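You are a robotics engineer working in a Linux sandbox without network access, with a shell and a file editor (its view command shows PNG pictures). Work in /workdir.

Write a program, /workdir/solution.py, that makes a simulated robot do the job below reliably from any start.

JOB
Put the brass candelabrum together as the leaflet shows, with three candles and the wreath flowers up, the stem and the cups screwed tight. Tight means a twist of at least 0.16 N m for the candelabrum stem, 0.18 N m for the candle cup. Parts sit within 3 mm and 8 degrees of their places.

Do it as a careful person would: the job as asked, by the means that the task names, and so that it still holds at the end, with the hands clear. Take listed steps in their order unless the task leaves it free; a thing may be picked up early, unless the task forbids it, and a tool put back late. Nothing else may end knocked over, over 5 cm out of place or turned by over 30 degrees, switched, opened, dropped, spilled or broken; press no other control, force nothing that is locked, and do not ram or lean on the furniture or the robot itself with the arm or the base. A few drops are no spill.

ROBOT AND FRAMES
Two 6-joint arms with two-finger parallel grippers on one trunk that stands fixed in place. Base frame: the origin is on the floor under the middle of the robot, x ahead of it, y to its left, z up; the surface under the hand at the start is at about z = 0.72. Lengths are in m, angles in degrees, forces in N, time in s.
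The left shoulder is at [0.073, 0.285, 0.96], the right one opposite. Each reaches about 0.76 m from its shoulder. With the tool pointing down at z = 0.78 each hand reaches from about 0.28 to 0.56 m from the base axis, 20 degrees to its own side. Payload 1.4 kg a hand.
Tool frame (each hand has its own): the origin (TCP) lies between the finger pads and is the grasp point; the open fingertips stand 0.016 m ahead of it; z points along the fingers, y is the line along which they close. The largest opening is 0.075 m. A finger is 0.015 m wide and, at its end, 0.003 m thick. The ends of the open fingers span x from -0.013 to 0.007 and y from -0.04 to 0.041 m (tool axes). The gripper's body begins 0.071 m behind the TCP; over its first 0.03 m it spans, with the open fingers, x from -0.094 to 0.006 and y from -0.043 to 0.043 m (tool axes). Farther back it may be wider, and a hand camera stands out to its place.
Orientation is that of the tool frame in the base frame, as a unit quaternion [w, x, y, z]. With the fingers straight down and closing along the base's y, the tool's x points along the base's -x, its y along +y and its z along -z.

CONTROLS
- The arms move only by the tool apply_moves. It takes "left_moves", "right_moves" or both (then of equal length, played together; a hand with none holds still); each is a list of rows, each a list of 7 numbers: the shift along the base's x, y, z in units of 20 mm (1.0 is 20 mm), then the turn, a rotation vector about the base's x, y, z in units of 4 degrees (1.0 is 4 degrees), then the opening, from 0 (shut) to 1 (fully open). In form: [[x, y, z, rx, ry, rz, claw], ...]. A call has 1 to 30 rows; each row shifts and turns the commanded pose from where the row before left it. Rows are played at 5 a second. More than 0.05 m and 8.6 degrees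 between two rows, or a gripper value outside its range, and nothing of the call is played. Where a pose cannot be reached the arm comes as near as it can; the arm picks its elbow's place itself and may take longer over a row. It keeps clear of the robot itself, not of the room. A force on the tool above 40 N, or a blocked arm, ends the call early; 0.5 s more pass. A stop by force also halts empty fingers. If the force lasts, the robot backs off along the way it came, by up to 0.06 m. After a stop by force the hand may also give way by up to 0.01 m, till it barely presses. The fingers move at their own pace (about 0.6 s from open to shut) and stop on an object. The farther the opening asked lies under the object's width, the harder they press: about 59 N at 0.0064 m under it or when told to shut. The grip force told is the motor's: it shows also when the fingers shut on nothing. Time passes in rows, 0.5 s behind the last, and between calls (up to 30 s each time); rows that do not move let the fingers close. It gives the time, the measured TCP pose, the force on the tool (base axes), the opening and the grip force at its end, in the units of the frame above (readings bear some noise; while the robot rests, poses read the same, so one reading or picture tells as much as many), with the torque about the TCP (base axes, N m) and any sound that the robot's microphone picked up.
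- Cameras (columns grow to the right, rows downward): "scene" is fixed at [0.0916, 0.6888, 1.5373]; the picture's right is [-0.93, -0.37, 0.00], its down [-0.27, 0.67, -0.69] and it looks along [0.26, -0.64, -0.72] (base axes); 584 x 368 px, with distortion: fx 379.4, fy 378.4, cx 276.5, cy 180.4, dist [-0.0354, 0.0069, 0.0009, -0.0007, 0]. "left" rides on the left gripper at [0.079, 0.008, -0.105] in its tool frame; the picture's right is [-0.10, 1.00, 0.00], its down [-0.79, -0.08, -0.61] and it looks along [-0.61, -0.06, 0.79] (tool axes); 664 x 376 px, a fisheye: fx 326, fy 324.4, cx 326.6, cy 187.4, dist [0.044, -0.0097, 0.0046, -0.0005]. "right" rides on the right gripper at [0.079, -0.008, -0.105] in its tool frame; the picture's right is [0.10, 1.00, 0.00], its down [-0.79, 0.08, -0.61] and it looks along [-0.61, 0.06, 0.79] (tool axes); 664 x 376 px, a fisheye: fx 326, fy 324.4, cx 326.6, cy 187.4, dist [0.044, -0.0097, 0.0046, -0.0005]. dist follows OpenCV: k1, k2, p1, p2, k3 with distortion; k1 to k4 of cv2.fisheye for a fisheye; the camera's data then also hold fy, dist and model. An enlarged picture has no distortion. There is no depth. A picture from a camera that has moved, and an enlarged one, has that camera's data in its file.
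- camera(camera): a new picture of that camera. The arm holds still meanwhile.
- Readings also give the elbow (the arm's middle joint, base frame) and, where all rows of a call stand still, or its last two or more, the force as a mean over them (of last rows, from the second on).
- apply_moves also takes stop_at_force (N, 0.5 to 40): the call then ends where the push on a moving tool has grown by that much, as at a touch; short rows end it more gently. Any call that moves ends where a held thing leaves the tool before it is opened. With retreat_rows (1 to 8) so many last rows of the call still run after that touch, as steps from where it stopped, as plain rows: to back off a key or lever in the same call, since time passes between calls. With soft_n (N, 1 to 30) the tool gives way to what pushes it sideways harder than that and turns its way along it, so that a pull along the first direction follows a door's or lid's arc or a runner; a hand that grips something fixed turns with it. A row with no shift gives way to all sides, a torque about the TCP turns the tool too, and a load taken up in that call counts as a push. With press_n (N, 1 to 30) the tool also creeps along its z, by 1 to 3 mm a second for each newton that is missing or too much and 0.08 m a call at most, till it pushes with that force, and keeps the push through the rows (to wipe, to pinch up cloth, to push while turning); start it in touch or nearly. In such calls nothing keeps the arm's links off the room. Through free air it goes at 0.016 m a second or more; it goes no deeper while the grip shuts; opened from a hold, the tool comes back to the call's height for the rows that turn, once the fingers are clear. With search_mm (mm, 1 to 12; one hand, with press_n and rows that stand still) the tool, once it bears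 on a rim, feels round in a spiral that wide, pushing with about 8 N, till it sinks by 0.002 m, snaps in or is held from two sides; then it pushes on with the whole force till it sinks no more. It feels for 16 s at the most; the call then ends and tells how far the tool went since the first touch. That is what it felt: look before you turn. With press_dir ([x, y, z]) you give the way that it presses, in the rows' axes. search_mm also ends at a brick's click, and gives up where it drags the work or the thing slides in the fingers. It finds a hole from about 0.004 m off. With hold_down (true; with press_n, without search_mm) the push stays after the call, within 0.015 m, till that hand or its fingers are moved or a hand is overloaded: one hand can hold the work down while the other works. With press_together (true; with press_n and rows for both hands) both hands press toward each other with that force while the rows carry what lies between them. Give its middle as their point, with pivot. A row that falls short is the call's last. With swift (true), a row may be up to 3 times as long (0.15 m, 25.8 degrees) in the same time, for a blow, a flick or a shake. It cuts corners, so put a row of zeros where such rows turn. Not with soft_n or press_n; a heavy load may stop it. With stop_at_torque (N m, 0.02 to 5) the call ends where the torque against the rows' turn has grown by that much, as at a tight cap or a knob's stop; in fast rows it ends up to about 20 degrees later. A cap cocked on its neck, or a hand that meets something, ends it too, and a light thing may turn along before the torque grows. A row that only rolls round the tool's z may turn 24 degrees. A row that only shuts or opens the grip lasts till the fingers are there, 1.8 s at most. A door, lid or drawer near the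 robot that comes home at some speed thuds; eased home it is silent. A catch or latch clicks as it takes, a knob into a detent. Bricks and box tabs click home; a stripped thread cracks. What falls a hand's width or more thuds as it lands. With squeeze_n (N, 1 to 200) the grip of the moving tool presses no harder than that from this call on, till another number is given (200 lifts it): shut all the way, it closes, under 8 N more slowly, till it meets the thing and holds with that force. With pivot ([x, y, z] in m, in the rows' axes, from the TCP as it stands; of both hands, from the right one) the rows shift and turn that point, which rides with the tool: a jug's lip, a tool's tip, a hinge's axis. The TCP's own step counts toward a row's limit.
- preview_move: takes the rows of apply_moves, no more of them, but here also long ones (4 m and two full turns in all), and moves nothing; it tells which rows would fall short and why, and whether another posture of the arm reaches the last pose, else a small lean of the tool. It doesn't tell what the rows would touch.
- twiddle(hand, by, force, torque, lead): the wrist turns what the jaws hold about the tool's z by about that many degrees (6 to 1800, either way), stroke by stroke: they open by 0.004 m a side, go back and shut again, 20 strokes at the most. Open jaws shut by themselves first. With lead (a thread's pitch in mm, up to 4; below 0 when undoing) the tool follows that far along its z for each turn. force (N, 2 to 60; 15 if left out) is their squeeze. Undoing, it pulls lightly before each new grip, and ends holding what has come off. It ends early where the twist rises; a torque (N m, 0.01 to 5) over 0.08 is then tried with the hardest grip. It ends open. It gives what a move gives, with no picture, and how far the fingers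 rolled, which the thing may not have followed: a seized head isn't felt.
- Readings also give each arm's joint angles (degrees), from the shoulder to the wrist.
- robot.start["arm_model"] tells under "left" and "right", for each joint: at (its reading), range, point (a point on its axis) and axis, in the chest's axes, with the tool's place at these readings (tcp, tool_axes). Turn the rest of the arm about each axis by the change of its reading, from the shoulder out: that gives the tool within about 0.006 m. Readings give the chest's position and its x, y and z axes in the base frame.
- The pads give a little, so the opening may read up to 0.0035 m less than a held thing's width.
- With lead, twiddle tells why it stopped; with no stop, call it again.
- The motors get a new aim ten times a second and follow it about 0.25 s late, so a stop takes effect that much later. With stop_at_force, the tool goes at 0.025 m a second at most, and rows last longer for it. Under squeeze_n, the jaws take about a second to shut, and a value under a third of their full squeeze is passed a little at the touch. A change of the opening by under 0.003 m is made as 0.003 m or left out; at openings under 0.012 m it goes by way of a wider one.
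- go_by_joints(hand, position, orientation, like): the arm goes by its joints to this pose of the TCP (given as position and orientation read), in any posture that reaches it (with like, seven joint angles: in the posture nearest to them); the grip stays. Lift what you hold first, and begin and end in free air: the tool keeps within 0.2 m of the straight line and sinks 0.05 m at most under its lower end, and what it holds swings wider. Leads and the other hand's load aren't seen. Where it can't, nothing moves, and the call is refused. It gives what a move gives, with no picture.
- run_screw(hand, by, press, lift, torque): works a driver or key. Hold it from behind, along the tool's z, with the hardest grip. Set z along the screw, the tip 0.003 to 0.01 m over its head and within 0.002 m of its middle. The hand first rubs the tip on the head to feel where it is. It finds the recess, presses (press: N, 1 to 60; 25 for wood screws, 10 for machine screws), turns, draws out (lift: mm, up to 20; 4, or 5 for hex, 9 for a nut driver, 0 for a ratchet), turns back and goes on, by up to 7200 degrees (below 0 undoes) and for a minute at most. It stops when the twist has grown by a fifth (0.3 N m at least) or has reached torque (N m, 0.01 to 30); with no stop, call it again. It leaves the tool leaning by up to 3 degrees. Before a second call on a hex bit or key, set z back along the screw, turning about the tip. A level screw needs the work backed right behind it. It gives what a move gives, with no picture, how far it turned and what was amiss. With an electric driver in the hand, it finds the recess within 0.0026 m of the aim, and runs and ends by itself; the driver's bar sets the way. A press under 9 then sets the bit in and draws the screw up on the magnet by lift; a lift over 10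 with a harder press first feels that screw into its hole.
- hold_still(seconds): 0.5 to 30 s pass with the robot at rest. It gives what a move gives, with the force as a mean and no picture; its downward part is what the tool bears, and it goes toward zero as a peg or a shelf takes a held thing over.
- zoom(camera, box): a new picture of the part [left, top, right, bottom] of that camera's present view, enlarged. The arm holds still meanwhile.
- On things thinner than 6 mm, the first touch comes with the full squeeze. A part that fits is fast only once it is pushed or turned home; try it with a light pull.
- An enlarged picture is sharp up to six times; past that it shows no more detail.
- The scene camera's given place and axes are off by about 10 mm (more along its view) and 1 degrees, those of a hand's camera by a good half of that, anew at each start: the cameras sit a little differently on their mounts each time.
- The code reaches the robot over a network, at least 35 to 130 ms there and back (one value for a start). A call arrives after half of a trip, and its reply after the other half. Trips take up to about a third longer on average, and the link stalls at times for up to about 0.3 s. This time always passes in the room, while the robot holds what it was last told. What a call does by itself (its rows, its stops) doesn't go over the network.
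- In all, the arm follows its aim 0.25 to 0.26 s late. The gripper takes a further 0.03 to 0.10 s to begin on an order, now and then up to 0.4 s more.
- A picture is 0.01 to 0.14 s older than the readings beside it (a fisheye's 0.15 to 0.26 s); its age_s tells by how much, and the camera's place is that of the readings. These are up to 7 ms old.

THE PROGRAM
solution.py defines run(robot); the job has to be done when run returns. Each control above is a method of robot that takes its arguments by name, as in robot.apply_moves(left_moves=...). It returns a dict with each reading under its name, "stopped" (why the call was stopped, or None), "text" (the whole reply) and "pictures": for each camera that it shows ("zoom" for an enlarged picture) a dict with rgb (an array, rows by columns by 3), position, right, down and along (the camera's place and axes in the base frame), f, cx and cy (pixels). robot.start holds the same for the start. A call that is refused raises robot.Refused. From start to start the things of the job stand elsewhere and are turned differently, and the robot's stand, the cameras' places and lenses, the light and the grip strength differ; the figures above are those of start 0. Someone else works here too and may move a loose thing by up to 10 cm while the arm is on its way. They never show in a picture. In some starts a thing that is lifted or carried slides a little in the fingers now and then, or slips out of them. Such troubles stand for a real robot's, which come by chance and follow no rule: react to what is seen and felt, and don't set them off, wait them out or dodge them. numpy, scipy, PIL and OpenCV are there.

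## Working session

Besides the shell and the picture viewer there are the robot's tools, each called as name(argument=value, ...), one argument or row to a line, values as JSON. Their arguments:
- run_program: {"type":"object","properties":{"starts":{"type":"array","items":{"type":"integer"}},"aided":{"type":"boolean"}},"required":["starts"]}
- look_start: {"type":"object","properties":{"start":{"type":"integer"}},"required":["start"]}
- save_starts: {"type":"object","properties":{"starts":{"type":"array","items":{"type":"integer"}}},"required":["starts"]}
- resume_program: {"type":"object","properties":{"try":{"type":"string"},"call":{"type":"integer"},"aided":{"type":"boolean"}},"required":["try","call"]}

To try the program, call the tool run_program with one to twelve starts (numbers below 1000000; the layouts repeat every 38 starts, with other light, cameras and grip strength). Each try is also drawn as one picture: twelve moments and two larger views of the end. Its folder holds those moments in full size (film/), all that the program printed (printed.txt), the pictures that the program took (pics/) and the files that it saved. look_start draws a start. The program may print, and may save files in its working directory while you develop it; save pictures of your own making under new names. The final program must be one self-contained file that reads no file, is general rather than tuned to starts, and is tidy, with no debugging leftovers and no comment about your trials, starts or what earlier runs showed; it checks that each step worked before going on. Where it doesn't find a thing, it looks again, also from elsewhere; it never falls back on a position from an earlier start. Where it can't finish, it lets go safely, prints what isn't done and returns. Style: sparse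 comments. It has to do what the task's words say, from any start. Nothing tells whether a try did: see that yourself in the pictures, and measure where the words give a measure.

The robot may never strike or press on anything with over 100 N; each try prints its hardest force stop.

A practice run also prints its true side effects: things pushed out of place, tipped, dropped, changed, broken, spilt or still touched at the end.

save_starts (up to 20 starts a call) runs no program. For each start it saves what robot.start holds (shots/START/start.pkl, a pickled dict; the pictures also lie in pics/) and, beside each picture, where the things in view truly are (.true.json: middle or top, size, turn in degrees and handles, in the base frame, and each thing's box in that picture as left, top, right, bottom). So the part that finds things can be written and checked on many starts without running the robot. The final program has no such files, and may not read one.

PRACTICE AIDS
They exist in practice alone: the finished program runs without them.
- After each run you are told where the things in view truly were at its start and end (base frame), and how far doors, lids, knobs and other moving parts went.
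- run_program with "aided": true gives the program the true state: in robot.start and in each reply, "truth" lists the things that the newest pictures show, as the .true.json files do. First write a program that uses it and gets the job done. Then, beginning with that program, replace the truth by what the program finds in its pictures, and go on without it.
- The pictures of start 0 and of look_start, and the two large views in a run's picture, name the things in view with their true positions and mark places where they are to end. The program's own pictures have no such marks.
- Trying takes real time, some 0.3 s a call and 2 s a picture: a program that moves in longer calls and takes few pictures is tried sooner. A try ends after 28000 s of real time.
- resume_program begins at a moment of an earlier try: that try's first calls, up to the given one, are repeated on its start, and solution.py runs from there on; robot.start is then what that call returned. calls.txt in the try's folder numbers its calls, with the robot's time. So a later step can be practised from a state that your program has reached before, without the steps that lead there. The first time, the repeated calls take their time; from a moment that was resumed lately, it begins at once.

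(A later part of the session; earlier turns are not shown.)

```bash
cd /workdir && wc -l src/*.py && cat src/a_arm.py
```

```text
   341 src/a_arm.py
   189 src/b_view.py
   307 src/c_parts.py
   215 src/d_plan.py
   270 src/e_find.py
   360 src/f_hands.py
   708 src/g_job.py
  2390 total
"""Assembles the brass candelabrum: stem, wreath, cross arm, drip pans, cups, candles."""
import collections
import contextlib
import itertools

import cv2
import numpy as np
from scipy import linalg, ndimage, optimize, sparse
from scipy.spatial import ConvexHull
from scipy.spatial.transform import Rotation

TABLE = 0.72
X, Y, Z = np.eye(3)
MM = 0.001
DEG = np.pi / 180


class Trouble(Exception):
    """A step did not work."""


class Lost(Trouble):
    """A part is not where it was thought to be."""


def log(*words):
    print(*words)


def keep(views, tag):
    pass


def unit(v):
    v = np.asarray(v, float)
    return v / (np.linalg.norm(v, axis=-1, keepdims=True) + 1e-12)


def norm(v):
    return np.linalg.norm(v, axis=-1)


def skew(v):
    m = np.zeros(np.shape(v) + (3,))
    m[..., 2, 1], m[..., 0, 2], m[..., 1, 0] = np.moveaxis(v, -1, 0)
    return m - np.swapaxes(m, -1, -2)


def turn(v):
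    v = np.asarray(v, float)
    a = norm(v)[..., None, None] + 1e-12
    k = skew(v) / a
    return np.eye(3) + np.sin(a) * k + (1 - np.cos(a)) * (k @ k)


def turn_of(m):
    return Rotation.from_matrix(m).as_rotvec()


def angle(a, b):
    return np.arccos(np.clip((unit(a) * unit(b)).sum(-1), -1, 1))


def swing(a, b):
    """The shortest turn that takes direction a to b."""
    return turn(unit(np.cross(a, b)) * angle(a, b)[..., None])


def wrap(a):
    return (a + np.pi) % (2 * np.pi) - np.pi


def heading(a):
    return np.stack([np.cos(a), np.sin(a), 0 * a], -1)


def downward(yaw, pitch=0.0, roll=0.0):
    """Fingers down with the camera facing along yaw; pitch leans the fingertips that way."""
    yaw, pitch, roll = (np.asarray(a, float)[..., None] for a in (yaw, pitch, roll))
    return turn(Z * yaw) @ turn(-Y * pitch) @ turn(X * roll) @ np.diag([-1.0, 1.0, -1.0])


# ---------------------------------------------------------------- arms

LOW = np.array([-100, -70, 28, -87, 10, -117]) * DEG
HIGH = np.array([100, 110, 165, 87, 170, 117]) * DEG
LINK_MASS = np.array([1.4, 1.0, 0.45, 0.4, 0.7])
FLEX = np.array([0.0, 0.057, 0.0, 0.34, 0.47, 0.0]) * DEG
PLAY = np.array([0.14, 0.035, 0.03, 0.02, 0.05, 0.035]) * DEG
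DROOP = np.array([0.0, 0.0, 0.0, 0.12, 0.055, 0.03]) * DEG
STIFFNESS = np.array([80, 80, 80, 10, 10, 10])
SAG = np.array([0.0, 0.015, 0.015, 0.0, 0.2, 0.0]) * DEG
LAG = np.array([0.25, 0.15, 0.0, 0.32, 0.36, 0.36]) * DEG
LAG_PER_LOAD = np.array([0.0, 0.072, 0.094, 0.12, 0.35, 0.0]) * DEG
SCATTER = 0.2 * DEG
OPENING = 0.075
MASSES = {"foot": (0.85, 0.006), "stem": (0.275, 0.04), "wreath": (0.02, 0.01), "cross": (0.25, -0.01), "pan": (0.04, 0.003),
          "cup": (0.07, 0.014), "candle": (0.04, 0.05)}
MOUNTS = {"left": ([0.07945, 0.00727, -0.10703], [-0.49623, -0.54761, 1.60189]),
          "right": ([0.0799, -0.00825, -0.10427], [-0.53334, -0.48399, 1.41573])}


class Chain:
    """Kinematics of one arm; all methods take stacks of postures."""

    def __init__(self, side):
        s = self.side = side
        self.points = np.array([[0.06, 0.3 * s, 0.96], [0.08, 0.3 * s, 0.96], [0.08, 0.3 * s, 1.224],
                                [0.02, 0.3 * s, 1.469], [-0.0195, 0.3 * s, 1.543], [0.02, 0.2647 * s, 1.543]])
        self.axes = np.array([-s * Z, Y, Y, Y, -s * X, Y])
        self.tcp = np.array([0.064, 0.1337 * s, 1.543])
        self.tool = np.array([X, s * Z, -s * Y]).T

    def frames(self, q):
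        q = np.asarray(q, float)
        steps = turn(self.axes * q[..., None])
        rot, at = np.eye(3), np.broadcast_to(self.points[0], q.shape[:-1] + (3,))
        points, axes = [], []
        for i, link in enumerate(np.diff(np.vstack([self.points, self.tcp]), axis=0)):
            rot = rot @ steps[..., i, :, :]
            points.append(at)
            axes.append(rot @ self.axes[i])
            at = at + rot @ link
        return at, rot @ self.tool, np.stack(points, -2), np.stack(axes, -2)

    def pose(self, q):
        return self.frames(q)[:2]

    def jacobian(self, q, point=None):
        p, _, points, axes = self.frames(q)
        p = p if point is None else point
        return np.swapaxes(np.concatenate([np.cross(axes, p[..., None, :] - points), axes], -1), -1, -2)

    def solve(self, p, rot):
        """Joint angles for tool poses, and how far they stay from the joints' limits (below 0: out of reach)."""
        s = self.side
        wrist = p - rot @ [0.044, 0, 0.1663] - self.points[0]
        bearing = np.arctan2(wrist[..., 1], wrist[..., 0])
        m = turn(-Z * bearing[..., None]) @ rot @ self.tool.T
        pitch = np.arctan2(-s * m[..., 0, 1], -s * m[..., 2, 1])
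        r = np.hypot(wrist[..., 0], wrist[..., 1]) - 0.02 - 0.074 * np.sin(pitch)
        z = wrist[..., 2] - 0.074 * np.cos(pitch)
        upper, fore, crook = 0.264, np.hypot(0.06, 0.245), np.arctan2(0.06, 0.245)
        elbow = np.arccos(np.clip((r * r + z * z - upper ** 2 - fore ** 2) / (2 * upper * fore), -1, 1))
        shoulder = np.arctan2(r, z) - np.arctan2(fore * np.sin(elbow), upper + fore * np.cos(elbow))
        q = np.stack([-s * bearing, shoulder, elbow + crook, wrap(pitch - shoulder - elbow - crook),
                      np.arccos(np.clip(m[..., 1, 1], -1, 1)), np.arctan2(-s * m[..., 1, 0], s * m[..., 1, 2])], -1)
        return q, np.minimum(q - LOW, HIGH - q).min(-1)

    def torque(self, q, point, force):
        """The joint torques from a force at a point given in the tool's frame."""
        p, rot, points, axes = self.frames(q)
        return (axes * np.cross((p + rot @ point)[..., None, :] - points, force)).sum(-1)

    def weight(self, q):
        """The joint torques from the arm's own weight."""
        p, rot, points, axes = self.frames(q)
        centres = [(points[..., k, :] + points[..., k + 1, :]) / 2 for k in (1, 2, 3)] + [points[..., 5, :], p + rot @ [-0.03, 0, -0.09]]
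        return sum((axes * np.cross(centre[..., None, :] - points, -9.81 * mass * Z)).sum(-1) * (np.arange(6) < k + 2)
                   for k, (centre, mass) in enumerate(zip(centres, LINK_MASS)))


def bend(torque):
    """How far the links give beyond the motors."""
    return FLEX * torque + DROOP * np.tanh(torque / 0.05)


class Arm:
    """One arm. Poses are true ones: the readings corrected by the calibration."""

    def __init__(self, robot, hand):
        self.robot, self.hand = robot, hand
        self.side = 1 if hand == "left" else -1
        self.chain = Chain(self.side)
        self.zero = np.zeros(6)
        self.eye, self.eye_rot = np.array(MOUNTS[hand][0]), turn(MOUNTS[hand][1])
        self.lens = robot.start["pictures"].get(hand) or robot.camera(camera=hand)["pictures"][hand]
        self.other = None
        self.part = self.hold = self.clamp = self.origin = None
        self.push = np.zeros(3)
        self.opening = OPENING
        self.play = np.zeros(6)
        self.motor = None
        self.read(robot.start)
        self.resync()

    def read(self, reply):
        def get(name):
            return np.array(reply[f"{self.hand}_{name}"], float)

        q = np.delete(get("joint angles"), 2) * DEG
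        p, rot = self.chain.pose(q)
        told = Rotation.from_quat(np.roll(get("orientation"), -1)).as_matrix()
        weight = np.array([1e4] * 3 + [1.7e3] * 3)
        rows = np.vstack([self.chain.jacobian(q) * weight[:, None], 2e3 * np.eye(6)])
        miss = np.r_[get("position") - p, turn_of(told @ rot.T)] * weight
        q = q + np.linalg.lstsq(rows, np.r_[miss, np.zeros(6)], rcond=None)[0]
        if self.motor is not None:
            self.play = np.clip(self.play - (q - self.motor), -PLAY, PLAY)
        self.motor = q
        self.slack = bend(self.chain.weight(q) + self.burden(q)) + self.play
        self.gap, self.force, self.torque = float(get("finger_gap")), get("contact_force"), get("torque")
        if self.part:
            self.part.place(self.hold, *self.pose)

    def burden(self, q):
        """The joint torques from the held part's weight and from what the hand pushes on."""
        if self.hold is None:
            return self.chain.torque(q, np.zeros(3), -self.push)
        mass, height = MASSES[self.hold.kind]
        return self.chain.torque(q, self.hold.at(height), -9.81 * mass * Z) + self.chain.torque(q, self.hold.p, -self.push)

    @property
    def q(self):
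        return self.motor + self.zero + self.slack

    @property
    def pose(self):
        return self.chain.pose(self.q)

    @property
    def p(self):
        return self.pose[0]

    @property
    def rot(self):
        return self.pose[1]

    def rows(self, aims):
        p, rot = self.chain.pose(np.vstack([self.aim, aims]))
        steps = np.c_[np.diff(p, axis=0) / 0.02, turn_of(rot[1:] @ np.swapaxes(rot[:-1], 1, 2)) / (4 * DEG)]
        return [[*step, self.opening / OPENING] for step in steps.tolist()]

    def send(self, rows, **options):
        reply = self.robot.apply_moves(**{f"{self.hand}_moves": rows}, **options)
        self.read(reply)
        part = self.part
        if part and ("left the tool" in str(reply["stopped"]) or self.gap < self.clamp.width * 0.45):
            self.part = self.hold = None
            self.resync()
            raise Lost(f"the {part.kind} slipped out")
        return reply["stopped"]

    def resync(self):
        self.aim, self.doubt = self.motor.copy(), np.full(6, SCATTER ** 2)

    def follow(self, path, rest=0, free=True, push=(0, 0, 0), **options):
        """Plays true postures, leading each joint by what its friction, its load and a push at the end take.

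        After a move in free air the belief about the commanded posture is corrected by where the joints landed.
        """
        path = np.atleast_2d(path)
        before, self.push = self.burden(path), np.array(push, float)
        burden = before + (self.burden(path) - before) * np.linspace(0, 1, len(path) + 1)[1:, None]
        torque = self.chain.weight(path) + burden
        goals = path - self.zero - bend(torque)
        gives, lags = burden / STIFFNESS + SAG * (torque - burden), LAG + LAG_PER_LOAD * np.abs(torque)
        aims, at, play, way = [], self.motor, self.play, np.zeros(6)
        for goal, give, lag in zip(goals, gives, lags):
            step = goal - (at + play)
            moves = np.abs(step) > np.where(step * way > 0, 0, 0.1 * DEG)
            way = np.where(moves, np.sign(step), way)
            play = np.where(moves, -way * PLAY, play)
            at = np.where(moves, goal - play, at)
            aims.append(at - give + way * lag)
        moved = np.abs(at - self.motor) > 2 * SCATTER
        aims = self.spread(aims + aims[-1:] * rest)
        for i in range(0, len(aims), 30):
            stopped = self.send(self.rows(aims[i:i + 30]), **options)
            self.aim, self.doubt = aims[i:i + 30][-1], self.doubt + (0.07 * DEG) ** 2
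            if stopped:
                self.resync()
                return stopped
        if free:
            miss = self.motor - at
            self.doubt = np.maximum(self.doubt, miss ** 2 / 2 - 2 * SCATTER ** 2)
            gain = (moved | (np.abs(miss) > 2 * SCATTER)) * self.doubt / (self.doubt + SCATTER ** 2)
            self.aim, self.doubt = self.aim + gain * miss, self.doubt * (1 - gain)
        return None

    def spread(self, aims):
        """Splits steps that are too long for one row."""
        out, last = [], self.aim
        for aim in aims:
            (p0, p1), (r0, r1) = self.chain.pose(np.array([last, aim]))
            n = int(max(norm(p1 - p0) / 0.042, norm(turn_of(r1 @ r0.T)) / (7.5 * DEG))) + 1
            out += list(np.linspace(last, aim, n + 1)[1:])
            last = aim
        return np.array(out)

    def solve(self, p, rot):
        q, room = self.chain.solve(p, rot)
        return q, np.minimum(room, np.minimum(q - self.zero - LOW, HIGH + self.zero - q).min(-1))

    def line(self, p, rot, step=0.02, start=None):
        """Postures along a straight line to a pose, or None if the arm can't follow it."""
        p0, r0 = self.chain.pose(self.q if start is None else start)
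        spin = turn_of(rot @ r0.T)
        n = int(max(norm(p - p0) / step, norm(spin) / (step * 4))) + 1
        t = np.arange(1, n + 1)[:, None] / n
        path, room = self.solve(p0 + t * (p - p0), turn(t * spin) @ r0)
        return path if room.min() > -DEG else None

    def move(self, p, rot=None, step=0.02, **options):
        path = self.line(np.asarray(p, float), self.rot if rot is None else rot, step)
        if path is None:
            raise Trouble(f"the {self.hand} hand cannot reach {np.round(p, 3)}")
        return self.follow(path, **options)

    def sweep(self, q, start=None, pace=1.0):
        """Postures along a straight line in joint space, easing in and out."""
        q0 = self.q if start is None else start
        p, rot = self.chain.pose(np.linspace(q0, q, 9))
        far = norm(np.diff(p, axis=0)).sum() / 0.035
        wide = norm(turn_of(rot[1:] @ np.swapaxes(rot[:-1], 1, 2))).sum() / (7 * DEG)
        n = int(max(far, wide) * 1.25 / pace) + 2
        t = np.arange(1, n + 1) / n
        return q0 + np.outer(t - 0.4 * np.sin(2 * np.pi * t) / (2 * np.pi), q - q0)

    def grip(self, opening, force=None):
        self.opening = float(np.clip(opening, 0, OPENING))
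        options = {} if force is None else {"squeeze_n": force}
        return self.send([[0] * 6 + [self.opening / OPENING]] * 2, **options)

    def wait(self, rows=2):
        return self.send([[0] * 6 + [self.opening / OPENING]] * rows)

    def camera(self):
        p, rot = self.pose
        return p + rot @ self.eye, rot @ self.eye_rot

    def look(self):
        return View(self.robot.camera(camera=self.hand)["pictures"][self.hand], self)

    def zoom(self, point, radius):
        """An enlarged picture of what lies within the radius of a point."""
        lens = View(self.lens, self)
        half = np.clip(radius / norm(point - lens.p) * lens.f[0], 56, lens.size[1] / 2 - 2)
        u, v = np.clip(lens.project(point), half, lens.size - half)
        box = [int(round(k)) for k in (u - half, v - half, u + half, v + half)]
        return View(self.robot.zoom(camera=self.hand, box=box)["pictures"]["zoom"], self)
```

```bash
cd /workdir && cat src/d_plan.py
```

```text
# ---------------------------------------------------------------- keeping clear

Solid = collections.namedtuple("Solid", "centre rot half round")


def box(centre, half, rot=np.eye(3)):
    return Solid(np.array(centre, float), rot, np.array(half, float), False)


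def drum(a, b, radius):
    return Solid((a + b) / 2, swing(Z, (b - a) * np.sign((b - a)[2] + 1e-9)), np.array([radius, radius, norm(b - a) / 2]), True)


BULK = {
    "foot": [(62, 0, 6), (34, 6, 12), (28, 12, 15), (22, 15, 18), (16, 18, 24), (4, 24, 36)],
    "stem": [(14.5, 0, 50), (13, 50, 75), (4, 75, 104)],
    "cup": [(11, 0, 9), (15, 9, 36)],
    "pan": [(26.7, 0, 11)],
    "candle": [(11, 0, 113), (2, 113, 123)],
    "wreath": [(60, 0, 21)],
    "cross": [(13, 0, 20)],
}
FRAME = [box((0, 0, 0.84), (0.165, 0.432, 0.055)), drum(np.array([-0.04, 0, 0.89]), np.array([-0.04, 0, 1.7]), 0.05)]


def solids_of(part):
    solids = [drum(part.at(a * MM), part.at(b * MM), r * MM) for r, a, b in BULK[part.kind]]
    if part.kind == "wreath":
        solids = [drum(p, p + 0.021 * part.axis, 0.016) for p in ring(part.p, part.axis, 0.046, 14)]
    if part.kind == "cross":
        bends = np.array([(12, 11), (30, 10), (42, -34), (88, -37), (88, -19), (88, -4), (88, 8)]) * MM
        for branch in (part.p + bends * [s, 1] @ part.rot[:, ::2].T for s in (1, -1)):
            solids += [drum(a, b, r * MM) for a, b, r in zip(branch, branch[1:], (7, 7, 7, 7, 12, 4))]
    return solids


def distance(points, solids, cap=0.03):
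    """From each point to the nearest solid, up to the cap."""
    flat = points.reshape(-1, 3)
    out = np.full(len(flat), cap)
    columns = np.ascontiguousarray(flat.T, np.float32)
    low, high = columns.min(1), columns.max(1)
    for s in solids:
        reach = np.abs(s.rot) @ s.half + cap
        if (s.centre - reach > high).any() or (s.centre + reach < low).any():
            continue
        near = np.flatnonzero(np.abs(columns[1] - np.float32(s.centre[1])) < reach[1])
        for k in (0, 2):
            near = near[np.abs(columns[k, near] - s.centre[k]) < reach[k]]
        d = np.abs((flat[near] - s.centre) @ s.rot)
        d = np.c_[np.hypot(d[:, 0], d[:, 1]), d[:, 2]] - s.half[1:] if s.round else d - s.half
        out[near] = np.minimum(out[near], norm(np.maximum(d, 0)) + np.minimum(d.max(1), 0))
    return out.reshape(points.shape[:-1])


def finger_skin():
    depth, back, thick = np.array([(-70, -95, 26), (-52, -95, 22), (-47, -66, 19), (-38, -47, 16), (-15, -25, 7), (0, -14, 5), (15, -4, 3)]).T
    points = []
    for z in (15, 7, -1, -10, -20, -30, -39, -47, -52, -68):
        x0 = np.interp(z, depth, back)
        xs = np.linspace(x0, 8, int((8 - x0) / (8 - z / 6)) + 2)
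        points += [(x, y, z, 1 + (15 - z) / 20) for x in xs for y in (0, np.interp(z, depth, thick))]
    return np.array(points) * MM


def palm_skin():
    points = [*CAMERA_BODY, *CAMERA_BODY[::2] * [1, 0, 1]]
    for piece in PALM:
        low, high = piece.min(0), piece.max(0)
        grid = np.array(list(itertools.product(*[np.linspace(a, b, int((b - a) / 0.03) + 2) for a, b in zip(low, high)])))
        points += list(grid[(np.isclose(grid, low) | np.isclose(grid, high)).any(1)])
    return np.c_[points, np.full(len(points), 0.006)]


FINGER_SKIN, PALM_SKIN = finger_skin(), palm_skin()


def hand_skin(gap, held=None):
    """Points on the hand, and on a part given in the tool's frame, each with the room it needs."""
    finger = FINGER_SKIN + [0, gap / 2, 0, 0]
    skin = [finger, finger * [1, -1, 1, 1], PALM_SKIN]
    if held is not None:
        points = np.vstack([np.linspace(*np.split(piece, 2), 9).reshape(-1, 3) for piece in held.pieces()])
        points = points[np.unique(np.round(points / 0.012), axis=0, return_index=True)[1]]
        skin.append(np.c_[points, np.zeros(len(points))])
    return np.vstack(skin)


def links(arm, q):
    """Middle points along the arm's links, and their radii."""
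    p, rot, points, axes = arm.chain.frames(q)
    wrist = p - rot @ [0.044, 0, 0.1663]
    fore = points[..., 3, :] - points[..., 2, :]
    knee = points[..., 2, :] + 0.2 * fore + 0.05 * unit(np.cross(fore, axes[..., 2, :]))
    motor = wrist + 0.06 * unit(points[..., 4, :] - wrist)
    return np.stack([points[..., 1, :], points[..., 2, :], knee, points[..., 3, :], wrist, motor], -2), [0.05, 0.07, 0.085, 0.085, 0.05]


def arm_solids(arm, q=None, grown=0.008):
    q = arm.q if q is None else q
    p, rot = arm.chain.pose(q)
    joints, radii = links(arm, q)
    solids = [drum(a - r * 0.7 * unit(b - a), b + r * 0.7 * unit(b - a), r + grown) for a, b, r in zip(joints, joints[1:], radii)]
    for piece in finger_pieces(arm.gap) + PALM + [CAMERA_BODY]:
        solids.append(box(p + rot @ (piece.min(0) + piece.max(0)) / 2, np.ptp(piece, axis=0) / 2 + grown, rot))
    return solids


def clearance(arm, q, solids, skin, table=True):
    """How much room each posture leaves between the arm and the solids; the fingertips may ignore the table."""
    q = np.asarray(q)

    def spread(posture):
        p, rot = arm.chain.pose(posture)
        return p[..., None, :] + skin[:, :3] @ np.swapaxes(rot, -1, -2)

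    points = spread(q)
    room = np.minimum(distance(points, solids), points[..., 2] - TABLE + (0 if table else skin[:, 3] < 0.0025))
    if points[..., 0].min() < 0.22:
        room = np.minimum(room, distance(spread(q - arm.zero), FRAME))
    joints, _ = links(arm, q)
    spans = (1, 1, 1), (2, 3, 7), (3, 4, 3), (3, 5, 3)
    beads = np.concatenate([np.linspace(joints[..., i, :], joints[..., j, :], n, axis=-2) for i, j, n in spans], -2)
    return np.minimum((room - skin[:, 3]).min(-1), np.minimum(distance(beads, [*solids, *FRAME], 0.08), beads[..., 2] - TABLE).min(-1) - 0.05)


def strain(q, room):
    """How awkward postures are."""
    return 0.3 * norm((q - EASY) * [0.5, 0.5, 0.7, 0.5, 0.9, 0.6]) + np.clip(1 - room / (14 * DEG), 0, 2) ** 2


EASY = np.array([15, 25, 95, 55, 90, 0]) * DEG


def route(arm, goal, solids, skin, room=0.018):
    """Waypoints to a posture that keep clear of the solids, or None."""
    rng = np.random.default_rng(int(room / MM))
    ends = np.array([arm.q, goal])
    least = np.minimum(clearance(arm, ends, solids, skin) - 0.002, room)
    p, rot = arm.chain.pose(ends)
    shifts = np.r_[[Z * h for h in (0.04, 0.09, 0.16, 0.24)], rng.normal([-0.04, 0, 0.1], 0.06, (16, 3)), ring(Z * 0.015, Z, 0.06, 6)]
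    backs = -rot[:, None, :, 2] * [(0.05, 0.05, 0.05), (0.12, 0.12, 0.12), (0.1, 0.1, 0.02)]
    places = p[:, None] + np.concatenate([[shifts, shifts], backs], 1)
    lifted, reach = arm.solve(places, np.broadcast_to(rot[:, None], places.shape + (3,)))
    between = ends[0] + rng.random((40, 1)) * (ends[1] - ends[0]) + rng.normal([0, -0.35, -0.1, 0, 0, 0], 0.3, (40, 6))
    beside = ends.repeat(16, 0) + rng.normal([0, -0.08, 0, 0, 0, 0], 0.12, (32, 6))
    spare = np.vstack([lifted[reach > 2 * DEG], np.clip([*between, *beside], LOW + 5 * DEG, HIGH - 5 * DEG), PARK])
    nodes = np.vstack([ends, spare[clearance(arm, spare, solids, skin) > room]])
    at = arm.chain.pose(nodes)[0]
    cost = norm(at[:, None] - at) + 0.1 * norm(nodes[:, None] - nodes) + 0.05
    checked = set()
    for _ in range(300):
        length, before = sparse.csgraph.dijkstra(np.where(np.isinf(cost), 0, cost), indices=0, return_predecessors=True)
        if np.isinf(length[1]):
            break
        chain = [1]
        while chain[-1]:
            chain.append(before[chain[-1]])
        for i, j in set(zip(chain, chain[1:])) - checked:
            path = np.linspace(nodes[i], nodes[j], int(cost[i, j] / 0.018) + 2)
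            away = norm(arm.chain.pose(path)[0][:, None] - p)
            if (clearance(arm, path, solids, skin) < np.minimum((least + 14 * room * away).min(1), room)).any():
                cost[i, j] = cost[j, i] = np.inf
                break
            checked.add((i, j))
        else:
            return nodes[chain[-2::-1]]
    return route(arm, goal, solids, skin, room / 2) if room > 0.006 else None


def viewpoints(arm, target, solids, skin, elevations, rng, n=6000):
    """Postures from which the hand's camera sees the target, with the directions it looks in."""
    bearing, elevation, away = rng.uniform(-np.pi, np.pi, n), rng.uniform(*elevations, n) * DEG, rng.uniform(0.17, 0.38, n)
    along = heading(bearing) * np.cos(elevation)[:, None] - Z * np.sin(elevation)[:, None]
    own = unit(np.c_[rng.uniform(-0.3, 0.3, n), rng.uniform(-0.38, -0.24, n), np.ones(n)])
    rot = turn(along * rng.uniform(-np.pi, np.pi, (n, 1))) @ swing(own, along) @ arm.eye_rot.T
    q, room = arm.solve(target - along * away[:, None] - rot @ arm.eye, rot)
    cost = strain(q, room) + 4 * away
    k = np.flatnonzero(room > 3 * DEG)
    if len(k):
        k = k[clearance(arm, q[k], solids, skin) > 0.016]
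    return q[k], along[k], cost[k]


def in_sight(eyes, points, solids):
    """The share of the points that each eye sees past the solids."""
    toward = eyes[:, None] - points
    beads = points[:, None] + toward[:, :, None] * np.linspace(0.05, 0.9, 24)[:, None] ** 1.3
    return (distance(beads, solids, 0.004).min(-1) > 0.001).mean(1)


def rate(arm, p, rot, solids, skin, extra=0.0, rise=0.04, most=240, way=Z):
    """The cost of each tool pose that is to be reached from above: infinite where it can't be."""
    q, room = arm.solve(p + np.linspace(0, rise, int(rise / 0.045) + 2)[:, None, None] * way, rot)
    room = room.min(0)
    first = np.where(room > 2 * DEG, strain(q[0], room) + extra, np.inf)
    order = np.argsort(first)[:np.isfinite(first).sum()]
    cost = np.full(len(p), np.inf)
    for start in range(0, len(order), most):
        k = order[start:start + most]
        k = k[clearance(arm, q[0, k], solids, skin) > -0.0045]
        if len(k):
            free = np.minimum(clearance(arm, q[0, k], solids, skin, table=False), clearance(arm, q[1:, k], solids, skin).min(0))
            cost[k] = np.where(free > -0.0045, first[k] + 0.7 * np.maximum(1 - free / 0.007, 0) ** 2 - 700 * np.minimum(free, 0), np.inf)
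        if (cost < first[order[start]] + 1).sum() > most / 12:
            break
    return cost


def rate_grips(arm, p, rot, solids, skin, extra, most=240):
    """The cost of each grip; in a tight place the hand may also come in along its fingers."""
    cost = rate(arm, p, rot, solids, skin, extra, most=most)
    return cost if cost.min() < 3 else np.minimum(cost, rate(arm, p, rot, solids, skin, extra + 0.4, 0.05, most, -rot[:, :, 2]))
```

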